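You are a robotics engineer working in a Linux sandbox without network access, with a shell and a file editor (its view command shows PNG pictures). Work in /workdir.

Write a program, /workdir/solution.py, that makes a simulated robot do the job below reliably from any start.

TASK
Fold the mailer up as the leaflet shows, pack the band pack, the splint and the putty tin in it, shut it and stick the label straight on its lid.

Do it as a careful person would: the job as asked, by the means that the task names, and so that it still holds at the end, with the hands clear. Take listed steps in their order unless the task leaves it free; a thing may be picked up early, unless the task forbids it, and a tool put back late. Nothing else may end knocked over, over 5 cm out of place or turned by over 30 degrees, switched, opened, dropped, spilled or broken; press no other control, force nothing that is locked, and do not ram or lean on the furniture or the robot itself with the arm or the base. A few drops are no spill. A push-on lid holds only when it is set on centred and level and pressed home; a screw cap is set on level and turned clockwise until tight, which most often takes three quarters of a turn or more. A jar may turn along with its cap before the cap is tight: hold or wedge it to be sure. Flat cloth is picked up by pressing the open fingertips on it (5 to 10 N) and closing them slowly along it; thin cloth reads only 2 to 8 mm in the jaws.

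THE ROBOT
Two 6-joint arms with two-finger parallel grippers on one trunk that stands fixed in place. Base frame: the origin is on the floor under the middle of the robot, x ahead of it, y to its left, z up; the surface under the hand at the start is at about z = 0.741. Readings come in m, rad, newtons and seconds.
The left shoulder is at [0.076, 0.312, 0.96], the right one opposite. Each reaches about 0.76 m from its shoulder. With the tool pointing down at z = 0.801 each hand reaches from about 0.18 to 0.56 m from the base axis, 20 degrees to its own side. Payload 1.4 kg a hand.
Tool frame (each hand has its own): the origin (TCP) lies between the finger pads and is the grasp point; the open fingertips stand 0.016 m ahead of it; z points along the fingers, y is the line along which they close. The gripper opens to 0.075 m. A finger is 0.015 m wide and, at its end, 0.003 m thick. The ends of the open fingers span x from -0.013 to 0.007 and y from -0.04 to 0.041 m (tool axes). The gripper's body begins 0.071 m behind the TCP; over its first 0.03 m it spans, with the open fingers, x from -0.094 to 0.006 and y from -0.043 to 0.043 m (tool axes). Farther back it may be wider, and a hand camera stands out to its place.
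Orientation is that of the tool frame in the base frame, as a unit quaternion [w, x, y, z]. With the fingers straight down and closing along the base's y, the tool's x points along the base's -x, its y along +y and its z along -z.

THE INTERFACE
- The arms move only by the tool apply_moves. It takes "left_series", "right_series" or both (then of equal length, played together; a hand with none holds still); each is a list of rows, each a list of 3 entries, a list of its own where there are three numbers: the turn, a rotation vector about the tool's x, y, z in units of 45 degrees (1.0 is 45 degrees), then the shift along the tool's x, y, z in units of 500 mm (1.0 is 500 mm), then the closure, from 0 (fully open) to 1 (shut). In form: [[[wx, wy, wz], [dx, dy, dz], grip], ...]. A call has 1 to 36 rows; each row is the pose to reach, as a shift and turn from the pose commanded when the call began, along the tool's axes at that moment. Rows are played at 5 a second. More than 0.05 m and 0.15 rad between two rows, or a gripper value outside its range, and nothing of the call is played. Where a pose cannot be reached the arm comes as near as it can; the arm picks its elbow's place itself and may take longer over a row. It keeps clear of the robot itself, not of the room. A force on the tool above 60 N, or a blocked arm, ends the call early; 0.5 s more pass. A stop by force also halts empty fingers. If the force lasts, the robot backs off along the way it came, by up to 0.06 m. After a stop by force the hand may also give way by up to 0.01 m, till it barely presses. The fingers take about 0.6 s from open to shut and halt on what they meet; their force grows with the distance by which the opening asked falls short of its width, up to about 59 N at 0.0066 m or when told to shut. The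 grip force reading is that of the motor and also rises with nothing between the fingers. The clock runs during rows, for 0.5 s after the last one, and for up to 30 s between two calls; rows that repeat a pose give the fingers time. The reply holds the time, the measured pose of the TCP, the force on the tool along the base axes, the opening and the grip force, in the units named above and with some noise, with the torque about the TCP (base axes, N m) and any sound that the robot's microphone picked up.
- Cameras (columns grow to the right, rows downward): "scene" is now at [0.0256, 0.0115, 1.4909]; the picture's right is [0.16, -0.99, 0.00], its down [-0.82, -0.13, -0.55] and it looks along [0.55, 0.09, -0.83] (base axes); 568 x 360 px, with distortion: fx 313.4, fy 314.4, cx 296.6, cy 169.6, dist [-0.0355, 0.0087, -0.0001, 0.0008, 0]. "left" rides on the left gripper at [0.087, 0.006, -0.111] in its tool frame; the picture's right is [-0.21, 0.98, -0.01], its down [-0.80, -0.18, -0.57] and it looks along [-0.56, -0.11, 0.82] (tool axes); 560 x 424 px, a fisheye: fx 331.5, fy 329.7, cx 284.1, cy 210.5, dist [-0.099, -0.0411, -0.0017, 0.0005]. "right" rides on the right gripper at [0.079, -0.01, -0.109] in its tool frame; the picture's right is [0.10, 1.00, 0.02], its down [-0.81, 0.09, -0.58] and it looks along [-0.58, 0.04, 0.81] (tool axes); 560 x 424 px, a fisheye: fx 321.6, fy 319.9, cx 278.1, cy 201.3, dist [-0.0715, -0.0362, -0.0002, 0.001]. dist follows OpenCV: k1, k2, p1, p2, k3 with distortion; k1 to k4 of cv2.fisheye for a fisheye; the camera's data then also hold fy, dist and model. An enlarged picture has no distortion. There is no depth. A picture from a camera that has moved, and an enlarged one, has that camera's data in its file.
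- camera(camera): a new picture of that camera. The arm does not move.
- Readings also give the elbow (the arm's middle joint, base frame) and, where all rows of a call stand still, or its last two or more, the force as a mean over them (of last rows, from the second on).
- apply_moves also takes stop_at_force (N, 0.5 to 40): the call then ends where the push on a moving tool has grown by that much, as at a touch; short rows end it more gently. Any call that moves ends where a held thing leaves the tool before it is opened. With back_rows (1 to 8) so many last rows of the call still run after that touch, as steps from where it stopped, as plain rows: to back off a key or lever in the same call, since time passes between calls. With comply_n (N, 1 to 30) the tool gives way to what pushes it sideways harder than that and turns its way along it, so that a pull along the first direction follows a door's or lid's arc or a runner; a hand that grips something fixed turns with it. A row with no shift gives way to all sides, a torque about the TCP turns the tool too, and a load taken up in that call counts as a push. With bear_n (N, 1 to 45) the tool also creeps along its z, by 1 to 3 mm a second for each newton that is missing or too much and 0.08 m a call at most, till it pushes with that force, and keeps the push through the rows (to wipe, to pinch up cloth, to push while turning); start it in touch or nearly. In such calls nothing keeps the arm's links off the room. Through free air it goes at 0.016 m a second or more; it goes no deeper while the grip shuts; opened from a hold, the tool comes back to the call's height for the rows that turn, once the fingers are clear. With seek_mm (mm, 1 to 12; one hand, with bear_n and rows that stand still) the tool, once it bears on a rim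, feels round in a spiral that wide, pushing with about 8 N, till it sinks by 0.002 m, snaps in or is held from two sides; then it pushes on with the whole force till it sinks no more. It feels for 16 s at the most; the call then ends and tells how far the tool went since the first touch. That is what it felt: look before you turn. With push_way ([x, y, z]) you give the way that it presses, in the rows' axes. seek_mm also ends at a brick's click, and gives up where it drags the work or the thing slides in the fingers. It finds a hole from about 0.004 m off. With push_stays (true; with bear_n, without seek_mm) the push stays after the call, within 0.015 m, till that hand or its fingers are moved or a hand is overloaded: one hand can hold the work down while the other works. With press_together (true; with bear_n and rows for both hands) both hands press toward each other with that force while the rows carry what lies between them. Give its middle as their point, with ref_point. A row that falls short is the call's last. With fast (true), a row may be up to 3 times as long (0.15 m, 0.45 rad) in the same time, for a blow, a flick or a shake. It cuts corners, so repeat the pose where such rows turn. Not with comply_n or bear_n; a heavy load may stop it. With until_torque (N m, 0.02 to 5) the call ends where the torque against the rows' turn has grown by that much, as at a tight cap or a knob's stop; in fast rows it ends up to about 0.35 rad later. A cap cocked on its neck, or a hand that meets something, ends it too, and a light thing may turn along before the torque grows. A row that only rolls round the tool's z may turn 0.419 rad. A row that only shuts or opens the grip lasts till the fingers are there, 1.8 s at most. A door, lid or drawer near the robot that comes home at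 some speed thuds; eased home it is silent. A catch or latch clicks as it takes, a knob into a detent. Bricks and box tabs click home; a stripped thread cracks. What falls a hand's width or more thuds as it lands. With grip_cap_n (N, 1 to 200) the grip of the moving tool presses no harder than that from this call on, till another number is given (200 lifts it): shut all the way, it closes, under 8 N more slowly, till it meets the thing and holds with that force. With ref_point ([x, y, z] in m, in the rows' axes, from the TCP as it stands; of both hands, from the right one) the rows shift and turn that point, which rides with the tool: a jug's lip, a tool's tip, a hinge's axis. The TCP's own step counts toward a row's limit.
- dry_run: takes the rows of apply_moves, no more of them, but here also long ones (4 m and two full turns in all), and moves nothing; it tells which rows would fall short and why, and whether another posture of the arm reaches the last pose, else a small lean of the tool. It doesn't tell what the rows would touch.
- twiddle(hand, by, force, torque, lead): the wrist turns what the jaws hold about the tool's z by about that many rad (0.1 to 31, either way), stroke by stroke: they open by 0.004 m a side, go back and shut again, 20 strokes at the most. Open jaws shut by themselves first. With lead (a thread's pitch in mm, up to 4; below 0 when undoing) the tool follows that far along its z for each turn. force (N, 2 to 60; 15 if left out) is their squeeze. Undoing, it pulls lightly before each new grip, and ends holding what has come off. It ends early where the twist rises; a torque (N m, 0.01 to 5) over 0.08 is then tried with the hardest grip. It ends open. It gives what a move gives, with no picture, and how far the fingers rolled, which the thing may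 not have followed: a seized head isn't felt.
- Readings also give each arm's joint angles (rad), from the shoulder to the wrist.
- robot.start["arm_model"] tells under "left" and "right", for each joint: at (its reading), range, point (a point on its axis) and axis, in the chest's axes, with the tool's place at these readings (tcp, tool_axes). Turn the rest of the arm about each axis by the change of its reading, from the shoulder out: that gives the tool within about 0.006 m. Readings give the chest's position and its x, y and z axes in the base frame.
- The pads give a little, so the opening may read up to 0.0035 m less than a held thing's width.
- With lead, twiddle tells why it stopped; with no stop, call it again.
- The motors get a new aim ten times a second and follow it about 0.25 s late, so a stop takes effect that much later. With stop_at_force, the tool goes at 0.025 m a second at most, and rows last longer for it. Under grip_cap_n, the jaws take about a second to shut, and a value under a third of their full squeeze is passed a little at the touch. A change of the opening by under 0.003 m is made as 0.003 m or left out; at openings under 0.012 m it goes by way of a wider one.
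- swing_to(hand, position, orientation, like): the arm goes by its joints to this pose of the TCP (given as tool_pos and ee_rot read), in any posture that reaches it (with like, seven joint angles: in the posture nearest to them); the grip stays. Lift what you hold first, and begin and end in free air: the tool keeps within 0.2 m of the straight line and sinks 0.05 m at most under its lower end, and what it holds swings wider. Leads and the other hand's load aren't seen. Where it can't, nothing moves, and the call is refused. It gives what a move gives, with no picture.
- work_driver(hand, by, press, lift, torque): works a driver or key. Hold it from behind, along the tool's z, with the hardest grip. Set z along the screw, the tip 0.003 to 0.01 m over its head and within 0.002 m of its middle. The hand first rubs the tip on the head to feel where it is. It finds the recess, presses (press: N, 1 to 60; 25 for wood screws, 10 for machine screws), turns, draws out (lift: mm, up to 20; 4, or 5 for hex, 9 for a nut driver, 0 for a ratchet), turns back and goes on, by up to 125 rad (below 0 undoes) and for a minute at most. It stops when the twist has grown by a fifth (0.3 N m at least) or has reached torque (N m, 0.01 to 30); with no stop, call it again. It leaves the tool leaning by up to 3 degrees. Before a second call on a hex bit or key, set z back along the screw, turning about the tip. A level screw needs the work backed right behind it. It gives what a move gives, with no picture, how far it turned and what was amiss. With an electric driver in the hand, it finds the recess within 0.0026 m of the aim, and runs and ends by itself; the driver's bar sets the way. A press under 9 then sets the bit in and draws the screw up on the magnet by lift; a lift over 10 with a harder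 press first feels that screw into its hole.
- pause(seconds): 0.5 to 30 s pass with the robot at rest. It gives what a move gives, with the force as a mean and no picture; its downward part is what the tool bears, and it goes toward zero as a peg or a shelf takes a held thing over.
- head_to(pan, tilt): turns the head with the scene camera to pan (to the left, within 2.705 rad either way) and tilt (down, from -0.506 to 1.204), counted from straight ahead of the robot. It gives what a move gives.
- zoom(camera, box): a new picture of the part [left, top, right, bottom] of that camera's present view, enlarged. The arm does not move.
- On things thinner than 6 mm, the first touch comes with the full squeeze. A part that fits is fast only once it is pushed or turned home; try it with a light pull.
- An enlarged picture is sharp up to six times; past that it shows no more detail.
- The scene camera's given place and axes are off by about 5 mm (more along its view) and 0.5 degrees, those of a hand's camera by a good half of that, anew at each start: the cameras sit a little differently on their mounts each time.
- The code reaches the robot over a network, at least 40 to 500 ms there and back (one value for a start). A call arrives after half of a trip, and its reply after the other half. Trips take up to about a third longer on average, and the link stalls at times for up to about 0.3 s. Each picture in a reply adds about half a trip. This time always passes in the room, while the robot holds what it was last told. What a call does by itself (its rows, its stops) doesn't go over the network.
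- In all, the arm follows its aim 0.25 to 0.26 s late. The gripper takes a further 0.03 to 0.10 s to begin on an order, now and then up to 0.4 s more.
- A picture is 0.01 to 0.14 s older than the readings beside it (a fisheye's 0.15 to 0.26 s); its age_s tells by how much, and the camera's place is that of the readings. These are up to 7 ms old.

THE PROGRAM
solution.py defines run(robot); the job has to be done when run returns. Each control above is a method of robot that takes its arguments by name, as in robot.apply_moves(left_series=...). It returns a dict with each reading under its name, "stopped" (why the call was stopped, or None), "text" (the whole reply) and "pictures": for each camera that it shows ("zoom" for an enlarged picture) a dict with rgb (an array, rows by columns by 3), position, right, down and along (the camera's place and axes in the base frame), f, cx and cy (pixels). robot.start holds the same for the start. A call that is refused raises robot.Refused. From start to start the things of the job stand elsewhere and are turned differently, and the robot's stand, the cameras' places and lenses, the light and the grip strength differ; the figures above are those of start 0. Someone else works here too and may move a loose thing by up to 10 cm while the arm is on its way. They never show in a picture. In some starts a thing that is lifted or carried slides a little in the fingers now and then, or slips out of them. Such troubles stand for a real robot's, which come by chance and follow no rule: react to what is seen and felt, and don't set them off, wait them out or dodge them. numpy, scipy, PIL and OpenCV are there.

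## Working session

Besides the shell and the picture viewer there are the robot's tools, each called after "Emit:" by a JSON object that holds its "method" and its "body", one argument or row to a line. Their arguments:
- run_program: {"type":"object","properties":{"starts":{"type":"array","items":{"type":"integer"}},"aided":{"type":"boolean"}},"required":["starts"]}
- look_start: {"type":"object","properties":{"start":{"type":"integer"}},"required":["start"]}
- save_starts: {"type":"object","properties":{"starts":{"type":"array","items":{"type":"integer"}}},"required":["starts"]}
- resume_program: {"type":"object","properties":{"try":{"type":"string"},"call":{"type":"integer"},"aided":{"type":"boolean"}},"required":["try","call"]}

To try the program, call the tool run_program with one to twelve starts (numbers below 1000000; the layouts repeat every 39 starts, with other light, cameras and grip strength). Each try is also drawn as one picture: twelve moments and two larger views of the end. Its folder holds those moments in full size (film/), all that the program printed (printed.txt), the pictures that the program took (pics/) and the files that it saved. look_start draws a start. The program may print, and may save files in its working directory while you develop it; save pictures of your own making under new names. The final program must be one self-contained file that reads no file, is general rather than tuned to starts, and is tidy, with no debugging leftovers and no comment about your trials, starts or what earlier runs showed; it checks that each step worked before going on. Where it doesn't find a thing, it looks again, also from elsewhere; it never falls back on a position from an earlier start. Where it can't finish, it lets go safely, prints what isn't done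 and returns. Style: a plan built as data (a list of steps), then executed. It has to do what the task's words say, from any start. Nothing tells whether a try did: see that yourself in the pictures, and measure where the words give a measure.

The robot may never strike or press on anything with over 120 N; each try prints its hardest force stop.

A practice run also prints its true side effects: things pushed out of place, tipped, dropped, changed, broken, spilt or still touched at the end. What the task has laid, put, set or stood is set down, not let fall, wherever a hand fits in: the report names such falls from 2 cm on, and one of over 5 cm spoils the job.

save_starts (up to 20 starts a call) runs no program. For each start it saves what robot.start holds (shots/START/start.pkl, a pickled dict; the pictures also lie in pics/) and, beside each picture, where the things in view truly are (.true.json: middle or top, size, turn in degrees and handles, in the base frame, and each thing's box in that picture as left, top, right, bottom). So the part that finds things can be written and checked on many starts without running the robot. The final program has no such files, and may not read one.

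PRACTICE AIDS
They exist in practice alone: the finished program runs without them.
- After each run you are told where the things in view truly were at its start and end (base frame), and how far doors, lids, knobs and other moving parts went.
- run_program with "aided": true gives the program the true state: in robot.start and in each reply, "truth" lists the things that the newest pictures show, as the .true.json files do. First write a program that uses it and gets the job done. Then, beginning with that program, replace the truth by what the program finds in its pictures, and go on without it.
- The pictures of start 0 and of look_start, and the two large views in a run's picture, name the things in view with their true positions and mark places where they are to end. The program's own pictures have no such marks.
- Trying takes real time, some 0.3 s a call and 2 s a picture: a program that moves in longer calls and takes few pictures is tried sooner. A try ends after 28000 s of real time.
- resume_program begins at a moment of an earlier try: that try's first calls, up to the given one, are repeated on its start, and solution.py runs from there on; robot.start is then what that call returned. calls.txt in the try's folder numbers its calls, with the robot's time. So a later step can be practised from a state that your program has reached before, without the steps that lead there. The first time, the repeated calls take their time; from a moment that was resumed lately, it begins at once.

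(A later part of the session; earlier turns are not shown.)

```bash
cd /workdir; cat > tmp/lp.py <<E
import glob,os
for r in ('154_start328','154_start320','150_start279'):
    b=rsnap(r,'lock the left');M=b.mailer
    for w in HANDS:
      b.angles[w+' wing']=13
      for h in HANDS:
       for hi in (0,30):
        s=f'{r[-3:]} {pstr(M)} wing {w} hand {h} {hi}: '
        for yaw in (-24,-12,0,12,24):
          b.mailer=M@level(0,0,0,yaw*DEG)
          try: 
            st=b.plan(h,flap_bending(w,w+' wing',b.angles,-28,0,0,hi));s+=' ok%.0f'%st.cost
          except Trouble as e: s+=' '+''.join(re.search(r'no (r\w).*stop (\d+)',str(e)).groups())
        print(s)
      b.angles[w+' wing']=0
E
sh p.sh < tmp/lp.py;  sh s.sh 154_start328 "lock the left" | head -4 | cut -c1-500
```

```text
328 [392 21 731] -91 wing left hand left 0:  re0 re5 re7 ok3 ok1
328 [392 21 731] -91 wing left hand left 30:  re0 re4 re6 ok14 ok1
328 [392 21 731] -91 wing left hand right 0:  re0 re0 re0 re0 re0
328 [392 21 731] -91 wing left hand right 30:  re0 re0 re0 re0 re0
328 [392 21 731] -91 wing right hand left 0:  re0 re0 re0 re0 re0
328 [392 21 731] -91 wing right hand left 30:  re0 re0 re0 re0 re0
328 [392 21 731] -91 wing right hand right 0:  ok1 ok2 re7 re5 re3
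328 [392 21 731] -91 wing right hand right 30:  ok1 ok2 re6 re5 re0
320 [403 39 754] -96 wing left hand left 0:  re0 re0 re4 re6 re7
320 [403 39 754] -96 wing left hand left 30:  re0 re0 re4 re5 re7
320 [403 39 754] -96 wing left hand right 0:  re0 re0 re0 re0 re0
320 [403 39 754] -96 wing left hand right 30:  re0 re0 re0 re0 re0
320 [403 39 754] -96 wing right hand left 0:  re0 re0 re0 re0 re0
320 [403 39 754] -96 wing right hand left 30:  re0 re0 re0 re0 re0
320 [403 39 754] -96 wing right hand right 0:  ok1 ok2 re6 re5 ro1
320 [403 39 754] -96 wing right hand right 30:  ok1 re7 re6 re4 re0
279 [408 41 731] -97 wing left hand left 0:  re0 re0 re5 re7 ok2
279 [408 41 731] -97 wing left hand left 30:  re0 re0 re4 re6 ok13
279 [408 41 731] -97 wing left hand right 0:  re0 re0 re0 re0 re0
279 [408 41 731] -97 wing left hand right 30:  re0 re0 re0 re0 re0
279 [408 41 731] -97 wing right hand left 0:  re0 re0 re0 re0 re0
279 [408 41 731] -97 wing right hand left 30:  re0 re0 re0 re0 re0
279 [408 41 731] -97 wing right hand right 0:  ok1 ok1 re7 re5 re3
279 [408 41 731] -97 wing right hand right 30:  ok1 ok1 re7 re5 re3
@#364] lock left side (0); F=89 B=87 Lfe=88 Lbe=87 Lo=51 Li=32 Lw=13 Rfe=85 Rbe=85 Ro=42 Ri=26(!31) Rw=-5; F=87 B=84 Lfe=88 Lbe=87(!83) Lo=53 Li=110 Lw=42 Rfe=84 Rbe=85 Ro=43 Ri=29 Rw=-6
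#422] lock left side (1); F=88 B=88 Lfe=88 Lbe=87 Lo=52 Li=114 Lw=41 Rfe=85 Rbe=85 Ro=42 Ri=29 Rw=-5;PRINT Could not lock left side: left hand has no room at stop 0 of its stroke @lock_side>plan>plan_stroke.; F=88 B=88 Lfe=89 Lbe=87 Lo=52 Li=115 Lw=40 Rfe=85 R
#432] lock left side (2);PRINT Could not lock left side: there is no place for mailer where hands have room @bring_to>best_place.; F=87 B=88 Lfe=89 Lbe=87 Lo=52 Li=115 Lw=40 Rfe=85 Rbe=85 Ro=41 Ri=29 Rw=-5
#436] lock left side (3);PRINT Could not lock left side: there is no place for mailer where hands have room @bring_to>best_place.; F=87 B=88 Lfe=89 Lbe=87 Lo=52 Li=115 Lw=41 Rfe=85 Rbe=84 Ro=41 Ri=29 Rw=-5
```

```bash
cd /workdir; grep -A6 "lock the left side (0)" runs/154_start313/log.txt | cut -c1-220; ls runs/154_start313/film; sed -n '371,386p' runs/154_start313/calls.txt | tr '\n' ';'; python3 tools/pic.py 154_start313:371,388 scale=.9
```

```text
STEP [901s #371] lock the left side (0) cpu 81
   MOVED mailer [923s] [-38 43 57] -49 
  SEEN [935s] [394 34 743] -145 err[39 -53] -3.1 c[74 75] 18s | F=78(!85) B=85 Lfe=5(!84) Lbe=66 Lo=36(!52) Li=29 Lw=109 Rfe=83 Rbe=-30 Ro=51 Ri=71(!28) Rw=9(!0)
why: reach 8 of 30
  why z [-0 7 -5] x [-0 -5 -7] table/trunk 14 other 115 {'left wing': -1}
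PRINT Could not lock the left side: the left hand has no room at stop 7 of its stroke @lock_side>plan>plan_stroke.
  SEEN [935s] [388 24 743] -140 err[33 -63] 1.6 c[76 76] 15s | F=78(!85) B=85 Lfe=5(!84) Lbe=80 Lo=36(!52) Li=23 Lw=109 Rfe=83 Rbe=-29 Ro=57 Ri=97(!28) Rw=13(!0)
00_0s.png
01_73s.png
02_160s.png
03_402s.png
04_696s.png
05_946s.png
06_1094s.png
07_1162s.png
08_1246s.png
09_1333s.png
10_1352s.png
11_1369s.png
371 901.7 s zoom;372 903.6 s zoom;373 904.1 s zoom;374 904.7 s zoom;375 909.5 s apply_moves;376 912.0 s apply_moves;377 915.8 s pause;378 917.8 s apply_moves;379 920.2 s apply_moves;380 923.2 s apply_moves;381 927.0 s pause;382 929.8 s apply_moves;383 934.9 s apply_moves;384 935.2 s zoom;385 945.6 s camera;386 946.2 s zoom;
```

View /workdir/tmp/m.png

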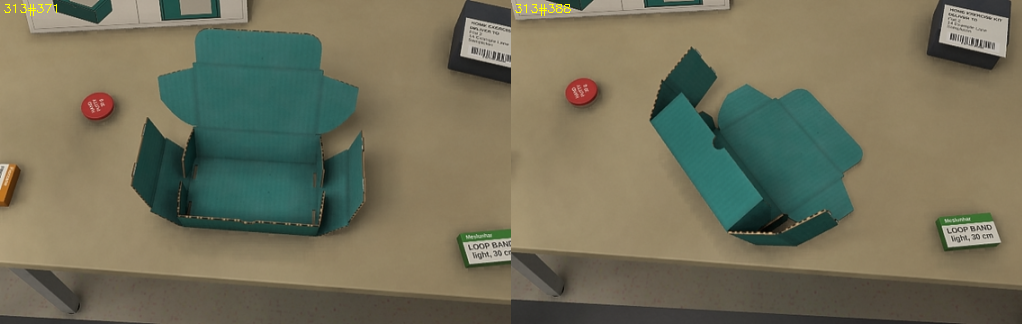

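```bash
cd /workdir; python3 - <<'E'
import sys;sys.path.insert(0,'tools')
from ed import *
sub('src/shut.py','def flap_bending(hand, flap, angles, over, rest, press, higher=0):','def flap_bending(hand, flap, angles, over, rest, press):',
'''    skews, (radius, clear) = np.arange(20 - higher, 71, 10), (24, 88) if flap == "tuck" else (20, 65)
    x, y = flap_spot(hand, flap, radius)
''','''    skews, (radius, clear) = np.arange(20, 71, 10), (24, 88) if flap == "tuck" else (20, 65)
''','astride(flap, x, y + higher,','astride(flap, *flap_spot(hand, flap, radius),','''    wing = f"{hand} wing"
    work_flap(bench, bench.plan(hand, flap_bending(hand, wing, bench.angles, -24 - 0.5 * bench.angles[wing], 0, 0, 30)))''','''    stroke = bench.plan(hand, flap_bending(hand, f"{hand} wing", bench.angles, -27, 0, 0))
    bench.hold([(-SIDE[hand] * x, y) for x in (45, 25, 70) for y in (0, -25)], stroke)
    work_flaps(bench, stroke)''')
sub('src/slide.py','''    hidden: tuple = ()  # spots where nothing to be packed should be left
''','''    hidden: tuple = ()  # spots where nothing to be packed should be left
    yaw: float = -90
''','0.04, -90 * DEG]','0.04, stand.yaw * DEG]')
sub('src/plan.py','-7, -11, TRAY),','-7, -11, ASKEW[hand]),','''TRAY = Stand(0.41)
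''','''TRAY = Stand(0.41)
ASKEW = {hand: replace(TRAY, yaw=-90 - SIDE[hand] * 14) for hand in HANDS}
''')
E
sh b.sh; cat > tmp/lp.py <<E
for r in ('154_start313','154_start331','154_start320'):
    b=rsnap(r,'lock the left')
    st=b.plan("right", ear_pressing(f"right back ear", b.angles));print(r,(inverse(b.mailer)@st.poses[3])[:3,:3].T*9,st.cost)
    s=''
    for x in (0,25,45,65,80):
        for y in (25,0,-20,-38):
            try: b.pinning([(-x,y)], st, press=12);s+='+'
            except Trouble: s+='.'
        s+=' '
    print(s)
    for h in HANDS:
        b.angles[h+' wing']=13
        try: print(h,pstr(best_place(b,ASKEW[h],partial(flatten_wing,hand=h),1.2)))
        except Trouble as e: print(e)
        b.angles[h+' wing']=0
E
sh p.sh < tmp/lp.py
```

```text
154_start313 [[9 0 0]
 [-0 -7 -5]
 [-0 5 -7]] 1.7413161809707058
++.. +... +... .... .... 
left [410 40 743] -68
right [391 40 743] -108
154_start331 [[9 0 0]
 [0 -6 -6]
 [0 6 -6]] 2.9215862890421693
.... .... .... .... .... 
left [410 40 735] -76
right [412 21 735] -95
154_start320 [[9 0 0]
 [0 -7 -5]
 [0 5 -7]] 1.8483939725709755
++.. +.+. +.+. ++.. .... 
left [391 40 754] -72
right [391 40 754] -108
```

```bash
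cd /workdir; python3 - <<'E'
import sys;sys.path.insert(0,'tools')
from ed import *
s=open('src/fold.py').read()
i=s.index('def clamp_front');j=s.index('def lock_side');cf=s[i:j];s=s[:i]+s[j:]
s=s.replace('def stand_walls',cf+'''def hold_tray(bench, stroke):
    """Holds the tray down by its floor, or where there is no room for that, by its front wall."""
    try:
        bench.hold([(-SIDE[stroke.hand] * x, y) for x in (45, 25, 5) for y in (0, 25, -20)], stroke, press=12)
    except Trouble:
        clamp_front(bench, stroke)


def stand_walls''').replace('''bench.hold([(-x, y) for x in (45, 25, 65) for y in (0, -20, -38)], stroke, press=12)''','hold_tray(bench, stroke)')
open('src/fold.py','w').write(s)
sub('src/shut.py','bench.hold([(-SIDE[hand] * x, y) for x in (45, 25, 70) for y in (0, -25)], stroke)','hold_tray(bench, stroke)')
E
sh b.sh; cp -r src old/src_166; sh f.sh 22 24; sh fs.sh 22 24
```

```text
22: s0 d3 c5 [1112s 56 bend-tuckflap:1 crease-frontwall:4  stick the label on: the label clings to its feeder @stick_label>peel_label.|Done.|
24: s0 d1 c3 [1019s 53  stick the label on: the label clings to its feeder @stick_label>peel_label.|Done.|
```

```bash
cd /workdir; python3 - <<'E'
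import sys;sys.path.insert(0,'tools')
from ed import *
sub('src/label.py','''    for twist in (0, -7, 7, -12, 12):
        bench.play(replace(pull, poses=about(apply(pull.poses[0], TIP), EZ * twist * DEG) @ pull.poses))
        if bench.short_of(pull)[2] < -13 * MM:''','''    held, free = (apply(T, TIP) for T in (*pull.poses, *bench.pushed(pull)))
    for twist in (0, -7, 7, -12, 12):
        bench.play(replace(pull, poses=about(held, EZ * twist * DEG) @ pull.poses))
        if bench.short_of(pull)[2] < 0.5 * (held - free)[2]:''')
E
sh b.sh; sh p.sh <<E
for n in [5,7,13,18,20,36,38,0]:
    b=fsnap(n,'shut the lid');p=plan_labelling(b)[0][-3:-2];print(n,(apply(b.pushed(p)[0],TIP)-apply(p.poses[0],TIP))*1e3,end=' | ')
E
grep -n "pushing" tools/fake.py | head -3
```

```text
5 [13 1 36] | 7 [4 2 15] | 13 [13 2 37] | 18 [3 3 16] | 20 [6 -1 18] | 36 [7 1 20] | 38 [9 2 22] | 0 [13 2 60] | 
```

Emit:
{"method": "run_program", "body": {
  "starts": [313,316,327,328,329,331,334,336,338,340,341,342],
  "aided": true
}}

```text
start 313: the program ran to its end; ended at 1857 s after 757 calls; force stops 0; side effects: none; picture: runs/166_start313/film.png
truly, at the start (base frame, m): mailer middle [0.412, -0.062, 0.74], turned -66.0 degrees; band pack middle [0.319, -0.31, 0.748], turned -82.0 degrees; mailer inside top [0.415, -0.06, 0.741], turned -66.0 degrees; splint middle [0.418, 0.254, 0.748], turned 110.0 degrees; putty tin middle [0.541, 0.322, 0.748], turned 31.0 degrees; label middle [0.663, -0.359, 0.813], turned -105.0 degrees; mailer left wall top middle [0.342, 0.093, 0.74], turned to 0.0 degrees (shut 90.0, open 0.0); mailer left inner wall middle [0.328, 0.124, 0.74], turned to 0.0 degrees (shut 90.0, open 0.0); mailer right front ear middle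 [0.38, -0.216, 0.74], turned to -0.0 degrees (shut 90.0, open 0.0); mailer left outer wall middle [0.356, 0.061, 0.74], turned to 0.0 degrees (shut 90.0, open 0.0); mailer left front ear middle [0.276, 0.017, 0.74], turned to -0.0 degrees (shut 90.0, open 0.0); mailer front wall middle [0.327, -0.1, 0.74], turned to 0.0 degrees (shut 90.0, open 0.0); mailer right outer wall middle [0.467, -0.185, 0.74], turned to 0.0 degrees (shut 90.0, open 0.0); mailer left back ear middle [0.443, 0.092, 0.74], turned to 0.0 degrees (shut 90.0, open 0.0); mailer right wall top middle [0.481, -0.217, 0.74], turned to 0.0 degrees (shut 90.0, open 0.0); mailer right inner wall middle [0.495, -0.248, 0.74], turned to 0.0 degrees (shut 90.0, open 0.0)
truly, at the end (base frame, m): mailer middle [0.404, 0.037, 0.74], turned -87.0 degrees; putty tin middle [0.414, 0.033, 0.751], turned 18.0 degrees; label middle [0.404, 0.02, 0.802], turned -86.0 degrees; mailer left wall top middle [0.398, 0.137, 0.803], turned to 79.5 degrees (shut 90.0, open 0.0); mailer left front ear middle [0.364, 0.134, 0.77], turned to 89.6 degrees (shut 90.0, open 0.0); mailer left outer wall middle [0.398, 0.14, 0.772], turned to 89.7 degrees (shut 90.0, open 0.0); mailer left inner wall middle [0.399, 0.133, 0.773], turned to 99.7 degrees (shut 90.0, open 0.0); mailer left lid wing middle [0.399, 0.129, 0.777], turned to 89.1 degrees (shut 90.0, open 0.0); mailer right wall top middle [0.41, -0.063, 0.803], turned to 81.4 degrees (shut 90.0, open 0.0)
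truly, parts that move: mailer left wall top turns from 90 (shut) to 0 (open) degrees: 0 at the start, 0 to 79.9 on the way, 79.5 at the end; mailer left inner wall turns from 90 (shut) to 0 (open) degrees: 0 at the start, 0 to 111 on the way, 99.7 at the end; mailer right front ear turns from 90 (shut) to 0 (open) degrees: -0 at the start, -57.5 to 145.8 on the way, 89.5 at the end; mailer left outer wall turns from 90 (shut) to 0 (open) degrees: 0 at the start, 0 to 90.5 on the way, 89.7 at the end; mailer left front ear turns from 90 (shut) to 0 (open) degrees: -0 at the start, -50.8 to 146.2 on the way, 89.6 at the end; mailer front wall turns from 90 (shut) to 0 (open) degrees: 0 at the start, 0 to 154.5 on the way, 89.3 at the end; mailer right outer wall turns from 90 (shut) to 0 (open) degrees: 0 at the start, -2.5 to 90.4 on the way, 89.6 at the end; mailer left back ear turns from 90 (shut) to 0 (open) degrees: 0 at the start, -24.1 to 144 on the way, 89.6 at the end

start 316: the program ran to its end; ended at 1414 s after 639 calls; force stops 0; side effects: none; picture: runs/166_start316/film.png
truly, at the start (base frame, m): mailer middle [0.344, 0.091, 0.734], turned -80.0 degrees; band pack middle [0.456, -0.191, 0.742], turned 62.0 degrees; mailer inside top [0.348, 0.091, 0.736], turned -80.0 degrees; splint middle [0.515, 0.325, 0.742], turned 17.0 degrees; putty tin middle [0.323, 0.367, 0.742], turned -177.0 degrees; label middle [0.605, -0.108, 0.808], turned -70.0 degrees; mailer right front ear middle [0.275, -0.051, 0.734], turned to -0.0 degrees (shut 90.0, open 0.0); mailer left wall top middle [0.315, 0.258, 0.734], turned to 0.0 degrees (shut 90.0, open 0.0); mailer left outer wall middle [0.321, 0.224, 0.734], turned to 0.0 degrees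 (shut 90.0, open 0.0); mailer left inner wall middle [0.309, 0.292, 0.734], turned to 0.0 degrees (shut 90.0, open 0.0); mailer right outer wall middle [0.367, -0.042, 0.734], turned to 0.0 degrees (shut 90.0, open 0.0); mailer left front ear middle [0.232, 0.201, 0.734], turned to -0.0 degrees (shut 90.0, open 0.0); mailer right wall top middle [0.373, -0.077, 0.734], turned to 0.0 degrees (shut 90.0, open 0.0); mailer left back ear middle [0.412, 0.232, 0.734], turned to 0.0 degrees (shut 90.0, open 0.0); mailer front wall middle [0.252, 0.075, 0.734], turned to 0.0 degrees (shut 90.0, open 0.0); mailer right inner wall middle [0.379, -0.11, 0.734], turned to 0.0 degrees (shut 90.0, open 0.0)
truly, at the end (base frame, m): mailer middle [0.408, 0.043, 0.734], turned -92.0 degrees; putty tin middle [0.414, 0.04, 0.745], turned -171.0 degrees; label middle [0.41, 0.026, 0.797], turned -92.0 degrees; mailer left wall top middle [0.412, 0.143, 0.798], turned to 80.0 degrees (shut 90.0, open 0.0); mailer left front ear middle [0.378, 0.144, 0.765], turned to 89.5 degrees (shut 90.0, open 0.0); mailer left outer wall middle [0.412, 0.146, 0.766], turned to 89.6 degrees (shut 90.0, open 0.0); mailer left inner wall middle [0.412, 0.139, 0.768], turned to 99.3 degrees (shut 90.0, open 0.0); mailer left lid wing middle [0.412, 0.135, 0.772], turned to 89.1 degrees (shut 90.0, open 0.0); mailer right wall top middle [0.405, -0.058, 0.798], turned to 79.8 degrees (shut 90.0, open 0.0)
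truly, parts that move: mailer right front ear turns from 90 (shut) to 0 (open) degrees: -0 at the start, -24.6 to 149.3 on the way, 89.5 at the end; mailer left wall top turns from 90 (shut) to 0 (open) degrees: 0 at the start, 0 to 80 on the way, 80 at the end; mailer left outer wall turns from 90 (shut) to 0 (open) degrees: 0 at the start, -0.1 to 91.1 on the way, 89.6 at the end; mailer left inner wall turns from 90 (shut) to 0 (open) degrees: 0 at the start, 0 to 111 on the way, 99.3 at the end; mailer right outer wall turns from 90 (shut) to 0 (open) degrees: 0 at the start, -1.9 to 90.4 on the way, 89.6 at the end; mailer left front ear turns from 90 (shut) to 0 (open) degrees: -0 at the start, -24.6 to 148.5 on the way, 89.5 at the end; mailer right wall top turns from 90 (shut) to 0 (open) degrees: 0 at the start, -0.1 to 80 on the way, 79.8 at the end; mailer left back ear turns from 90 (shut) to 0 (open) degrees: 0 at the start, -23.1 to 142.9 on the way, 89.6 at the end

start 327: the program ran to its end; ended at 1516 s after 687 calls; force stops 0; side effects: none; picture: runs/166_start327/film.png
truly, at the start (base frame, m): mailer middle [0.323, 0.014, 0.736], turned -93.0 degrees; band pack middle [0.309, -0.443, 0.743], turned 134.0 degrees; mailer inside top [0.327, 0.014, 0.737], turned -93.0 degrees; splint middle [0.568, 0.254, 0.743], turned -26.0 degrees; putty tin middle [0.444, 0.223, 0.743], turned 19.0 degrees; label middle [0.553, -0.284, 0.809], turned -55.0 degrees; mailer right inner wall middle [0.312, -0.19, 0.736], turned to 0.0 degrees (shut 90.0, open 0.0); mailer right wall top middle [0.314, -0.155, 0.736], turned to 0.0 degrees (shut 90.0, open 0.0); mailer right outer wall middle [0.316, -0.121, 0.736], turned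 to 0.0 degrees (shut 90.0, open 0.0); mailer right back ear middle [0.408, -0.118, 0.736], turned to 0.0 degrees (shut 90.0, open 0.0); mailer left outer wall middle [0.33, 0.149, 0.736], turned to 0.0 degrees (shut 90.0, open 0.0); mailer left wall top middle [0.332, 0.184, 0.736], turned to 0.0 degrees (shut 90.0, open 0.0); mailer left front ear middle [0.238, 0.146, 0.736], turned to -0.0 degrees (shut 90.0, open 0.0); mailer right front ear middle [0.225, -0.108, 0.736], turned to -0.0 degrees (shut 90.0, open 0.0); mailer left back ear middle [0.421, 0.137, 0.736], turned to 0.0 degrees (shut 90.0, open 0.0); mailer front wall middle [0.23, 0.019, 0.736], turned to 0.0 degrees (shut 90.0, open 0.0)
truly, at the end (base frame, m): mailer middle [0.395, 0.041, 0.736], turned -91.0 degrees; putty tin middle [0.402, 0.037, 0.746], turned 25.0 degrees; label middle [0.392, 0.029, 0.798], turned -89.0 degrees; mailer left wall top middle [0.396, 0.141, 0.799], turned to 80.2 degrees (shut 90.0, open 0.0); mailer left front ear middle [0.362, 0.141, 0.766], turned to 89.5 degrees (shut 90.0, open 0.0); mailer left outer wall middle [0.396, 0.144, 0.767], turned to 89.6 degrees (shut 90.0, open 0.0); mailer left inner wall middle [0.396, 0.137, 0.769], turned to 99.1 degrees (shut 90.0, open 0.0); mailer left lid wing middle [0.396, 0.133, 0.773], turned to 89.1 degrees (shut 90.0, open 0.0); label feeder middle [0.584, -0.262, 0.772], turned -55.0 degrees
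truly, parts that move: mailer right inner wall turns from 90 (shut) to 0 (open) degrees: 0 at the start, -0.3 to 110.2 on the way, 98.8 at the end; mailer right wall top turns from 90 (shut) to 0 (open) degrees: 0 at the start, 0 to 89 on the way, 80.5 at the end; mailer right outer wall turns from 90 (shut) to 0 (open) degrees: 0 at the start, 0 to 92.4 on the way, 89.6 at the end; mailer right back ear turns from 90 (shut) to 0 (open) degrees: 0 at the start, -41.2 to 139.8 on the way, 89.6 at the end; mailer left outer wall turns from 90 (shut) to 0 (open) degrees: 0 at the start, -2.8 to 90.5 on the way, 89.6 at the end; mailer left wall top turns from 90 (shut) to 0 (open) degrees: 0 at the start, -0.1 to 86.1 on the way, 80.2 at the end; mailer left front ear turns from 90 (shut) to 0 (open) degrees: -0 at the start, -43.1 to 147 on the way, 89.5 at the end; mailer right front ear turns from 90 (shut) to 0 (open) degrees: -0 at the start, -43.1 to 148.7 on the way, 89.5 at the end

start 328: the program ran to its end; ended at 1794 s after 773 calls; force stops 0; side effects: none; picture: runs/166_start328/film.png
truly, at the start (base frame, m): mailer middle [0.389, -0.086, 0.738], turned -90.0 degrees; band pack middle [0.492, 0.205, 0.745], turned 34.0 degrees; mailer inside top [0.393, -0.086, 0.739], turned -90.0 degrees; splint middle [0.321, -0.378, 0.745], turned 49.0 degrees; putty tin middle [0.342, 0.283, 0.745], turned 126.0 degrees; label middle [0.514, -0.319, 0.811], turned -111.0 degrees; mailer right front ear middle [0.297, -0.214, 0.738], turned to -0.0 degrees (shut 90.0, open 0.0); mailer right outer wall middle [0.389, -0.221, 0.738], turned to 0.0 degrees (shut 90.0, open 0.0); mailer right wall top middle [0.389, -0.256, 0.738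], turned to 0.0 degrees (shut 90.0, open 0.0); mailer right inner wall middle [0.389, -0.291, 0.738], turned to 0.0 degrees (shut 90.0, open 0.0); mailer front wall middle [0.296, -0.086, 0.738], turned to 0.0 degrees (shut 90.0, open 0.0); mailer right back ear middle [0.481, -0.214, 0.738], turned to 0.0 degrees (shut 90.0, open 0.0); mailer left front ear middle [0.297, 0.041, 0.738], turned to -0.0 degrees (shut 90.0, open 0.0); mailer back wall middle [0.482, -0.086, 0.738], turned to -0.0 degrees (shut 90.0, open 0.0); mailer left outer wall middle [0.389, 0.049, 0.738], turned to 0.0 degrees (shut 90.0, open 0.0); mailer left wall top middle [0.389, 0.083, 0.738], turned to 0.0 degrees (shut 90.0, open 0.0)
truly, at the end (base frame, m): mailer middle [0.418, 0.038, 0.738], turned -90.0 degrees; putty tin middle [0.425, 0.042, 0.748], turned 129.0 degrees; label middle [0.417, 0.024, 0.8], turned -88.0 degrees; label feeder middle [0.548, -0.333, 0.774], turned -110.0 degrees; mailer left wall top middle [0.418, 0.138, 0.802], turned to 79.9 degrees (shut 90.0, open 0.0); mailer left front ear middle [0.384, 0.138, 0.769], turned to 89.6 degrees (shut 90.0, open 0.0); mailer left outer wall middle [0.418, 0.141, 0.77], turned to 89.6 degrees (shut 90.0, open 0.0); mailer left inner wall middle [0.418, 0.134, 0.771], turned to 99.3 degrees (shut 90.0, open 0.0); mailer left lid wing middle [0.419, 0.13, 0.775], turned to 89.1 degrees (shut 90.0, open 0.0)
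truly, parts that move: mailer right front ear turns from 90 (shut) to 0 (open) degrees: -0 at the start, -34.4 to 144.5 on the way, 89.5 at the end; mailer right outer wall turns from 90 (shut) to 0 (open) degrees: 0 at the start, -2.4 to 90.5 on the way, 89.6 at the end; mailer right wall top turns from 90 (shut) to 0 (open) degrees: 0 at the start, 0 to 87.8 on the way, 80.6 at the end; mailer right inner wall turns from 90 (shut) to 0 (open) degrees: 0 at the start, 0 to 105.6 on the way, 98.7 at the end; mailer front wall turns from 90 (shut) to 0 (open) degrees: 0 at the start, 0 to 149.8 on the way, 89.3 at the end; mailer right back ear turns from 90 (shut) to 0 (open) degrees: 0 at the start, -44.5 to 143.2 on the way, 89.6 at the end; mailer left front ear turns from 90 (shut) to 0 (open) degrees: -0 at the start, -34.4 to 148.8 on the way, 89.6 at the end; mailer back wall turns from 90 (shut) to 0 (open) degrees: -0 at the start, -0.9 to 152.1 on the way, 91.1 at the end

start 329: the program ran to its end; ended at 1424 s after 607 calls; force stops 0; side effects: none; picture: runs/166_start329/film.png
truly, at the start (base frame, m): mailer middle [0.421, -0.007, 0.745], turned -99.0 degrees; band pack middle [0.514, -0.39, 0.752], turned 62.0 degrees; mailer inside top [0.425, -0.008, 0.746], turned -99.0 degrees; splint middle [0.333, 0.254, 0.753], turned 40.0 degrees; putty tin middle [0.465, 0.385, 0.753], turned 88.0 degrees; label middle [0.66, -0.263, 0.818], turned -116.0 degrees; mailer left front ear middle [0.351, 0.134, 0.745], turned to -0.0 degrees (shut 90.0, open 0.0); mailer front wall middle [0.329, 0.008, 0.745], turned to 0.0 degrees (shut 90.0, open 0.0); mailer left outer wall middle [0.443, 0.126, 0.745], turned to 0.0 degrees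 (shut 90.0, open 0.0); mailer left wall top middle [0.449, 0.161, 0.745], turned to 0.0 degrees (shut 90.0, open 0.0); mailer left inner wall middle [0.454, 0.194, 0.745], turned to 0.0 degrees (shut 90.0, open 0.0); mailer left back ear middle [0.532, 0.104, 0.745], turned to 0.0 degrees (shut 90.0, open 0.0); mailer right front ear middle [0.31, -0.118, 0.745], turned to -0.0 degrees (shut 90.0, open 0.0); mailer back wall middle [0.513, -0.022, 0.745], turned to -0.0 degrees (shut 90.0, open 0.0); mailer right outer wall middle [0.399, -0.14, 0.745], turned to 0.0 degrees (shut 90.0, open 0.0); mailer right inner wall middle [0.387, -0.208, 0.745], turned to 0.0 degrees (shut 90.0, open 0.0)
truly, at the end (base frame, m): mailer middle [0.405, 0.035, 0.745], turned -92.0 degrees; putty tin middle [0.411, 0.032, 0.756], turned 91.0 degrees; label middle [0.406, 0.018, 0.807], turned -91.0 degrees; mailer left wall top middle [0.408, 0.135, 0.809], turned to 78.8 degrees (shut 90.0, open 0.0); mailer left front ear middle [0.373, 0.136, 0.775], turned to 89.6 degrees (shut 90.0, open 0.0); mailer left outer wall middle [0.408, 0.138, 0.777], turned to 89.7 degrees (shut 90.0, open 0.0); mailer left inner wall middle [0.407, 0.131, 0.778], turned to 100.4 degrees (shut 90.0, open 0.0); mailer left lid wing middle [0.408, 0.127, 0.782], turned to 89.1 degrees (shut 90.0, open 0.0)
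truly, parts that move: mailer left front ear turns from 90 (shut) to 0 (open) degrees: -0 at the start, -45.3 to 147 on the way, 89.6 at the end; mailer front wall turns from 90 (shut) to 0 (open) degrees: 0 at the start, 0 to 152.5 on the way, 89.3 at the end; mailer left outer wall turns from 90 (shut) to 0 (open) degrees: 0 at the start, -2.8 to 90.5 on the way, 89.7 at the end; mailer left wall top turns from 90 (shut) to 0 (open) degrees: 0 at the start, -0.1 to 79.6 on the way, 78.8 at the end; mailer left inner wall turns from 90 (shut) to 0 (open) degrees: 0 at the start, -1.2 to 111.1 on the way, 100.4 at the end; mailer left back ear turns from 90 (shut) to 0 (open) degrees: 0 at the start, -42.1 to 145.1 on the way, 89.6 at the end; mailer right front ear turns from 90 (shut) to 0 (open) degrees: -0 at the start, -45.3 to 147.8 on the way, 89.5 at the end; mailer back wall turns from 90 (shut) to 0 (open) degrees: -0 at the start, -0.4 to 151.4 on the way, 91.1 at the end

start 331: the program ran to its end; ended at 1544 s after 669 calls; force stops 0; side effects: none; picture: runs/166_start331/film.png
truly, at the start (base frame, m): mailer middle [0.377, -0.01, 0.736], turned -115.0 degrees; band pack middle [0.332, 0.357, 0.743], turned -116.0 degrees; mailer inside top [0.381, -0.012, 0.737], turned -115.0 degrees; splint middle [0.232, -0.329, 0.743], turned 60.0 degrees; putty tin middle [0.226, 0.34, 0.743], turned -111.0 degrees; label middle [0.539, -0.277, 0.809], turned -121.0 degrees; mailer left front ear middle [0.347, 0.144, 0.736], turned to -0.0 degrees (shut 90.0, open 0.0); mailer front wall middle [0.293, 0.029, 0.736], turned to 0.0 degrees (shut 90.0, open 0.0); mailer left outer wall middle [0.434, 0.113, 0.736], turned to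 0.0 degrees (shut 90.0, open 0.0); mailer left wall top middle [0.448, 0.145, 0.736], turned to 0.0 degrees (shut 90.0, open 0.0); mailer right wall top middle [0.307, -0.164, 0.736], turned to 0.0 degrees (shut 90.0, open 0.0); mailer right outer wall middle [0.321, -0.133, 0.736], turned to 0.0 degrees (shut 90.0, open 0.0); mailer left inner wall middle [0.462, 0.176, 0.736], turned to 0.0 degrees (shut 90.0, open 0.0); mailer right inner wall middle [0.292, -0.195, 0.736], turned to 0.0 degrees (shut 90.0, open 0.0); mailer right front ear middle [0.241, -0.088, 0.736], turned to -0.0 degrees (shut 90.0, open 0.0); mailer right back ear middle [0.408, -0.164, 0.736], turned to 0.0 degrees (shut 90.0, open 0.0)
truly, at the end (base frame, m): mailer middle [0.387, 0.043, 0.736], turned -90.0 degrees; band pack middle [0.395, -0.01, 0.746], turned -179.0 degrees; mailer inside top [0.391, 0.043, 0.737], turned -90.0 degrees; splint middle [0.392, 0.096, 0.746], turned 0.0 degrees; putty tin middle [0.226, 0.34, 0.743], turned -111.0 degrees; label middle [0.539, -0.277, 0.809], turned -121.0 degrees; mailer left lid wing middle [0.45, 0.159, 0.86], turned to -0.9 degrees (shut 90.0, open 0.0); mailer left wall top middle [0.387, 0.143, 0.799], turned to 79.8 degrees (shut 90.0, open 0.0); mailer left front ear middle [0.352, 0.143, 0.766], turned to 89.6 degrees (shut 90.0, open 0.0); mailer left outer wall middle [0.387, 0.146, 0.767], turned to 89.6 degrees (shut 90.0, open 0.0); label feeder middle [0.57, -0.296, 0.772], turned -121.0 degrees; mailer left inner wall middle [0.387, 0.139, 0.769], turned to 99.4 degrees (shut 90.0, open 0.0); mailer right lid wing middle [0.451, -0.072, 0.86], turned to 0.0 degrees (shut 90.0, open 0.0); mailer right wall top middle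 [0.388, -0.057, 0.799], turned to 81.2 degrees (shut 90.0, open 0.0)
truly, parts that move: mailer left front ear turns from 90 (shut) to 0 (open) degrees: -0 at the start, -16.4 to 147.4 on the way, 89.6 at the end; mailer front wall turns from 90 (shut) to 0 (open) degrees: 0 at the start, 0 to 143.8 on the way, 89.3 at the end; mailer left outer wall turns from 90 (shut) to 0 (open) degrees: 0 at the start, -2.7 to 91.6 on the way, 89.6 at the end; mailer left wall top turns from 90 (shut) to 0 (open) degrees: 0 at the start, -0.1 to 79.8 on the way, 79.8 at the end; mailer right wall top turns from 90 (shut) to 0 (open) degrees: 0 at the start, 0 to 81.2 on the way, 81.2 at the end; mailer right outer wall turns from 90 (shut) to 0 (open) degrees: 0 at the start, -0.1 to 92.7 on the way, 89.6 at the end; mailer left inner wall turns from 90 (shut) to 0 (open) degrees: 0 at the start, 0 to 109.6 on the way, 99.4 at the end; mailer right inner wall turns from 90 (shut) to 0 (open) degrees: 0 at the start, 0 to 106.6 on the way, 98 at the end

start 334: the program ran to its end; ended at 1642 s after 671 calls; force stops 0; side effects: none; picture: runs/166_start334/film.png
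truly, at the start (base frame, m): mailer middle [0.448, 0.075, 0.739], turned -108.0 degrees; band pack middle [0.497, -0.253, 0.747], turned -118.0 degrees; mailer inside top [0.452, 0.074, 0.741], turned -108.0 degrees; splint middle [0.61, 0.389, 0.747], turned 114.0 degrees; putty tin middle [0.523, 0.386, 0.747], turned -65.0 degrees; label middle [0.647, -0.159, 0.813], turned -113.0 degrees; mailer left front ear middle [0.399, 0.224, 0.739], turned to -0.0 degrees (shut 90.0, open 0.0); mailer front wall middle [0.36, 0.103, 0.739], turned to 0.0 degrees (shut 90.0, open 0.0); mailer left outer wall middle [0.489, 0.204, 0.739], turned to 0.0 degrees (shut 90.0, open 0.0); mailer left wall top middle [0.499, 0.237, 0.739], turned to 0.0 degrees (shut 90.0, open 0.0); mailer left inner wall middle [0.51, 0.27, 0.739], turned to 0.0 degrees (shut 90.0, open 0.0); mailer right front ear middle [0.322, -0.019, 0.739], turned to -0.0 degrees (shut 90.0, open 0.0); mailer left back ear middle [0.574, 0.169, 0.739], turned to 0.0 degrees (shut 90.0, open 0.0); mailer back wall middle [0.537, 0.047, 0.739], turned to -0.0 degrees (shut 90.0, open 0.0); mailer right outer wall middle [0.407, -0.054, 0.739], turned to 0.0 degrees (shut 90.0, open 0.0); mailer right wall top middle [0.397, -0.087, 0.739], turned to 0.0 degrees (shut 90.0, open 0.0)
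truly, at the end (base frame, m): mailer middle [0.442, 0.048, 0.739], turned -93.0 degrees; putty tin middle [0.453, 0.046, 0.75], turned -66.0 degrees; label middle [0.445, 0.03, 0.802], turned -92.0 degrees; mailer left wall top middle [0.448, 0.148, 0.803], turned to 79.9 degrees (shut 90.0, open 0.0); mailer left front ear middle [0.413, 0.15, 0.77], turned to 89.5 degrees (shut 90.0, open 0.0); mailer left outer wall middle [0.448, 0.151, 0.771], turned to 89.6 degrees (shut 90.0, open 0.0); mailer left inner wall middle [0.447, 0.144, 0.773], turned to 99.3 degrees (shut 90.0, open 0.0); mailer left lid wing middle [0.448, 0.14, 0.777], turned to 89.1 degrees (shut 90.0, open 0.0)
truly, parts that move: mailer left front ear turns from 90 (shut) to 0 (open) degrees: -0 at the start, -13.6 to 147 on the way, 89.5 at the end; mailer front wall turns from 90 (shut) to 0 (open) degrees: 0 at the start, 0 to 142.8 on the way, 89.3 at the end; mailer left outer wall turns from 90 (shut) to 0 (open) degrees: 0 at the start, -2.4 to 91.8 on the way, 89.6 at the end; mailer left wall top turns from 90 (shut) to 0 (open) degrees: 0 at the start, -0.1 to 80.2 on the way, 79.9 at the end; mailer left inner wall turns from 90 (shut) to 0 (open) degrees: 0 at the start, 0 to 110.3 on the way, 99.3 at the end; mailer right front ear turns from 90 (shut) to 0 (open) degrees: -0 at the start, -13.6 to 150.2 on the way, 89.5 at the end; mailer left back ear turns from 90 (shut) to 0 (open) degrees: 0 at the start, -10.7 to 143.6 on the way, 89.6 at the end; mailer back wall turns from 90 (shut) to 0 (open) degrees: -0 at the start, -0.9 to 147.6 on the way, 91.1 at the end

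start 336: the program ran to its end; ended at 1412 s after 573 calls; force stops 0; side effects: none; picture: runs/166_start336/film.png
truly, at the start (base frame, m): mailer middle [0.339, 0.073, 0.75], turned -84.0 degrees; band pack middle [0.446, 0.377, 0.758], turned -3.0 degrees; mailer inside top [0.343, 0.074, 0.752], turned -84.0 degrees; splint middle [0.563, 0.343, 0.757], turned 112.0 degrees; putty tin middle [0.541, -0.218, 0.758], turned 135.0 degrees; label middle [0.682, -0.158, 0.824], turned -52.0 degrees; mailer right front ear middle [0.261, -0.063, 0.75], turned to -0.0 degrees (shut 90.0, open 0.0); mailer front wall middle [0.247, 0.063, 0.75], turned to 0.0 degrees (shut 90.0, open 0.0); mailer right outer wall middle [0.353, -0.061, 0.75], turned to 0.0 degrees (shut 90.0, open 0.0); mailer right wall top middle [0.357, -0.096, 0.75], turned to 0.0 degrees (shut 90.0, open 0.0); mailer right inner wall middle [0.361, -0.13, 0.75], turned to 0.0 degrees (shut 90.0, open 0.0); mailer left wall top middle [0.321, 0.242, 0.75], turned to 0.0 degrees (shut 90.0, open 0.0); mailer left outer wall middle [0.325, 0.208, 0.75], turned to 0.0 degrees (shut 90.0, open 0.0); mailer left inner wall middle [0.317, 0.276, 0.75], turned to 0.0 degrees (shut 90.0, open 0.0); mailer right back ear middle [0.444, -0.044, 0.75], turned to 0.0 degrees (shut 90.0, open 0.0); mailer left front ear middle [0.234, 0.19, 0.75], turned to -0.0 degrees (shut 90.0, open 0.0)
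truly, at the end (base frame, m): mailer middle [0.405, 0.045, 0.75], turned -92.0 degrees; splint middle [0.407, 0.107, 0.76], turned 176.0 degrees; label middle [0.404, 0.031, 0.813], turned -91.0 degrees; mailer left wall top middle [0.409, 0.145, 0.814], turned to 79.9 degrees (shut 90.0, open 0.0); mailer left front ear middle [0.375, 0.147, 0.781], turned to 89.5 degrees (shut 90.0, open 0.0); mailer left outer wall middle [0.41, 0.149, 0.782], turned to 89.6 degrees (shut 90.0, open 0.0); mailer left inner wall middle [0.409, 0.141, 0.783], turned to 99.4 degrees (shut 90.0, open 0.0); mailer left lid wing middle [0.409, 0.137, 0.788], turned to 89.1 degrees (shut 90.0, open 0.0); mailer right wall top middle [0.401, -0.055, 0.814], turned to 80.1 degrees (shut 90.0, open 0.0)
truly, parts that move: mailer right front ear turns from 90 (shut) to 0 (open) degrees: -0 at the start, -42.5 to 144.2 on the way, 89.5 at the end; mailer front wall turns from 90 (shut) to 0 (open) degrees: 0 at the start, 0 to 151.8 on the way, 89.2 at the end; mailer right outer wall turns from 90 (shut) to 0 (open) degrees: 0 at the start, -2.5 to 90.6 on the way, 89.6 at the end; mailer right wall top turns from 90 (shut) to 0 (open) degrees: 0 at the start, 0 to 86.9 on the way, 80.1 at the end; mailer right inner wall turns from 90 (shut) to 0 (open) degrees: 0 at the start, 0 to 109.3 on the way, 99.2 at the end; mailer left wall top turns from 90 (shut) to 0 (open) degrees: 0 at the start, 0 to 87.3 on the way, 79.9 at the end; mailer left outer wall turns from 90 (shut) to 0 (open) degrees: 0 at the start, -0.1 to 90.7 on the way, 89.6 at the end; mailer left inner wall turns from 90 (shut) to 0 (open) degrees: 0 at the start, 0 to 110.2 on the way, 99.4 at the end

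start 338: the program ran to its end; ended at 1484 s after 636 calls; force stops 0; side effects: none; picture: runs/166_start338/film.png
truly, at the start (base frame, m): mailer middle [0.382, 0.021, 0.748], turned -91.0 degrees; band pack middle [0.62, 0.212, 0.756], turned 87.0 degrees; mailer inside top [0.386, 0.021, 0.75], turned -91.0 degrees; splint middle [0.465, 0.441, 0.756], turned -171.0 degrees; putty tin middle [0.392, -0.3, 0.756], turned -89.0 degrees; label middle [0.574, -0.224, 0.822], turned -111.0 degrees; mailer right front ear middle [0.287, -0.104, 0.748], turned to -0.0 degrees (shut 90.0, open 0.0); mailer right outer wall middle [0.379, -0.114, 0.748], turned to 0.0 degrees (shut 90.0, open 0.0); mailer right wall top middle [0.378, -0.149, 0.748], turned to 0.0 degrees (shut 90.0, open 0.0); mailer front wall middle [0.289, 0.024, 0.748], turned to 0.0 degrees (shut 90.0, open 0.0); mailer right inner wall middle [0.377, -0.183, 0.748], turned to 0.0 degrees (shut 90.0, open 0.0); mailer right back ear middle [0.471, -0.108, 0.748], turned to 0.0 degrees (shut 90.0, open 0.0); mailer back wall middle [0.475, 0.019, 0.748], turned to -0.0 degrees (shut 90.0, open 0.0); mailer left front ear middle [0.294, 0.151, 0.748], turned to -0.0 degrees (shut 90.0, open 0.0); mailer right lid wing middle [0.565, -0.099, 0.748], turned to 0.0 degrees (shut 90.0, open 0.0); mailer left outer wall middle [0.386, 0.156, 0.748], turned to 0.0 degrees (shut 90.0, open 0.0)
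truly, at the end (base frame, m): mailer middle [0.422, 0.042, 0.748], turned -91.0 degrees; splint middle [0.432, 0.109, 0.759], turned 175.0 degrees; label middle [0.421, 0.027, 0.81], turned -90.0 degrees; mailer left wall top middle [0.424, 0.142, 0.812], turned to 78.3 degrees (shut 90.0, open 0.0); mailer left front ear middle [0.389, 0.143, 0.779], turned to 89.6 degrees (shut 90.0, open 0.0); mailer left outer wall middle [0.424, 0.146, 0.78], turned to 89.7 degrees (shut 90.0, open 0.0); mailer left inner wall middle [0.424, 0.139, 0.781], turned to 100.9 degrees (shut 90.0, open 0.0); mailer left lid wing middle [0.424, 0.135, 0.785], turned to 89.1 degrees (shut 90.0, open 0.0)
truly, parts that move: mailer right front ear turns from 90 (shut) to 0 (open) degrees: -0 at the start, -49 to 147.3 on the way, 89.5 at the end; mailer right outer wall turns from 90 (shut) to 0 (open) degrees: 0 at the start, -2.5 to 90.7 on the way, 89.6 at the end; mailer right wall top turns from 90 (shut) to 0 (open) degrees: 0 at the start, -0.1 to 83.2 on the way, 80.1 at the end; mailer front wall turns from 90 (shut) to 0 (open) degrees: 0 at the start, 0 to 153.8 on the way, 89.2 at the end; mailer right inner wall turns from 90 (shut) to 0 (open) degrees: 0 at the start, 0 to 105.8 on the way, 99.1 at the end; mailer right back ear turns from 90 (shut) to 0 (open) degrees: 0 at the start, -45.3 to 143 on the way, 89.6 at the end; mailer back wall turns from 90 (shut) to 0 (open) degrees: -0 at the start, -1.1 to 152.2 on the way, 91.2 at the end; mailer left front ear turns from 90 (shut) to 0 (open) degrees: -0 at the start, -49 to 147 on the way, 89.6 at the end

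start 340: the program ran to its end; ended at 77 s after 124 calls; force stops 0; side effects: none; picture: runs/166_start340/film.png
truly, at the start (base frame, m): mailer middle [0.375, 0.031, 0.751], turned -97.0 degrees; band pack middle [0.611, 0.394, 0.758], turned -15.0 degrees; mailer inside top [0.379, 0.031, 0.752], turned -97.0 degrees; splint middle [0.452, 0.428, 0.759], turned -172.0 degrees; putty tin middle [0.455, -0.217, 0.759], turned -42.0 degrees; label middle [0.629, -0.185, 0.824], turned -84.0 degrees; mailer left front ear middle [0.299, 0.169, 0.751], turned to -0.0 degrees (shut 90.0, open 0.0); mailer left outer wall middle [0.391, 0.165, 0.751], turned to 0.0 degrees (shut 90.0, open 0.0); mailer front wall middle [0.283, 0.042, 0.751], turned to 0.0 degrees (shut 90.0, open 0.0); mailer left wall top middle [0.395, 0.2, 0.751], turned to 0.0 degrees (shut 90.0, open 0.0); mailer left inner wall middle [0.399, 0.234, 0.751], turned to 0.0 degrees (shut 90.0, open 0.0); mailer left back ear middle [0.481, 0.147, 0.751], turned to 0.0 degrees (shut 90.0, open 0.0); mailer right inner wall middle [0.35, -0.172, 0.751], turned to 0.0 degrees (shut 90.0, open 0.0); mailer back wall middle [0.467, 0.02, 0.751], turned to -0.0 degrees (shut 90.0, open 0.0); mailer right front ear middle [0.268, -0.084, 0.751], turned to -0.0 degrees (shut 90.0, open 0.0); mailer right wall top middle [0.354, -0.138, 0.751], turned to 0.0 degrees (shut 90.0, open 0.0)
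truly, at the end (base frame, m): mailer middle [0.375, 0.031, 0.751], turned -97.0 degrees; band pack middle [0.611, 0.394, 0.758], turned -15.0 degrees; mailer inside top [0.379, 0.031, 0.752], turned -97.0 degrees; splint middle [0.452, 0.428, 0.759], turned -172.0 degrees; putty tin middle [0.455, -0.217, 0.759], turned -42.0 degrees; label middle [0.629, -0.185, 0.824], turned -84.0 degrees; mailer left inner wall middle [0.399, 0.234, 0.751], turned to 0.0 degrees (shut 90.0, open 0.0); mailer left wall top middle [0.395, 0.2, 0.751], turned to 0.0 degrees (shut 90.0, open 0.0); mailer left front ear middle [0.299, 0.169, 0.751], turned to -0.0 degrees (shut 90.0, open 0.0); mailer right inner wall middle [0.35, -0.172, 0.751], turned to 0.0 degrees (shut 90.0, open 0.0); mailer left outer wall middle [0.391, 0.165, 0.751], turned to 0.0 degrees (shut 90.0, open 0.0); mailer right wall top middle [0.354, -0.138, 0.751], turned to 0.0 degrees (shut 90.0, open 0.0); mailer right outer wall middle [0.359, -0.103, 0.751], turned to 0.0 degrees (shut 90.0, open 0.0); mailer right front ear middle [0.268, -0.084, 0.751], turned to -0.0 degrees (shut 90.0, open 0.0)
truly, parts that move: mailer left front ear turns from 90 (shut) to 0 (open) degrees: -0 at the start, -0 to -0 on the way, -0 at the end; mailer left outer wall turns from 90 (shut) to 0 (open) degrees: 0 at the start, 0 to 0 on the way, 0 at the end; mailer front wall turns from 90 (shut) to 0 (open) degrees: 0 at the start, 0 to 0 on the way, 0 at the end; mailer left wall top turns from 90 (shut) to 0 (open) degrees: 0 at the start, 0 to 0 on the way, 0 at the end; mailer left inner wall turns from 90 (shut) to 0 (open) degrees: 0 at the start, 0 to 0 on the way, 0 at the end; mailer left back ear turns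 from 90 (shut) to 0 (open) degrees: 0 at the start, 0 to 0 on the way, 0 at the end; mailer right inner wall turns from 90 (shut) to 0 (open) degrees: 0 at the start, 0 to 0 on the way, 0 at the end; mailer back wall turns from 90 (shut) to 0 (open) degrees: -0 at the start, -0 to -0 on the way, -0 at the end

start 341: the program ran to its end; ended at 1441 s after 620 calls; force stops 0; side effects: none; picture: runs/166_start341/film.png
truly, at the start (base frame, m): mailer middle [0.399, -0.036, 0.737], turned -109.0 degrees; band pack middle [0.398, 0.267, 0.745], turned 23.0 degrees; mailer inside top [0.403, -0.037, 0.739], turned -109.0 degrees; splint middle [0.345, -0.438, 0.745], turned 157.0 degrees; putty tin middle [0.614, 0.121, 0.746], turned 78.0 degrees; label middle [0.625, -0.292, 0.811], turned -106.0 degrees; mailer right outer wall middle [0.354, -0.163, 0.737], turned to 0.0 degrees (shut 90.0, open 0.0); mailer right wall top middle [0.342, -0.196, 0.737], turned to 0.0 degrees (shut 90.0, open 0.0); mailer left front ear middle [0.355, 0.115, 0.737], turned to -0.0 degrees (shut 90.0, open 0.0); mailer right inner wall middle [0.331, -0.229, 0.737], turned to 0.0 degrees (shut 90.0, open 0.0); mailer right back ear middle [0.443, -0.187, 0.737], turned to 0.0 degrees (shut 90.0, open 0.0); mailer front wall middle [0.312, -0.005, 0.737], turned to 0.0 degrees (shut 90.0, open 0.0); mailer right front ear middle [0.27, -0.126, 0.737], turned to -0.0 degrees (shut 90.0, open 0.0); mailer left outer wall middle [0.444, 0.091, 0.737], turned to 0.0 degrees (shut 90.0, open 0.0); mailer left wall top middle [0.456, 0.124, 0.737], turned to 0.0 degrees (shut 90.0, open 0.0); mailer left inner wall middle [0.467, 0.156, 0.737], turned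 to 0.0 degrees (shut 90.0, open 0.0)
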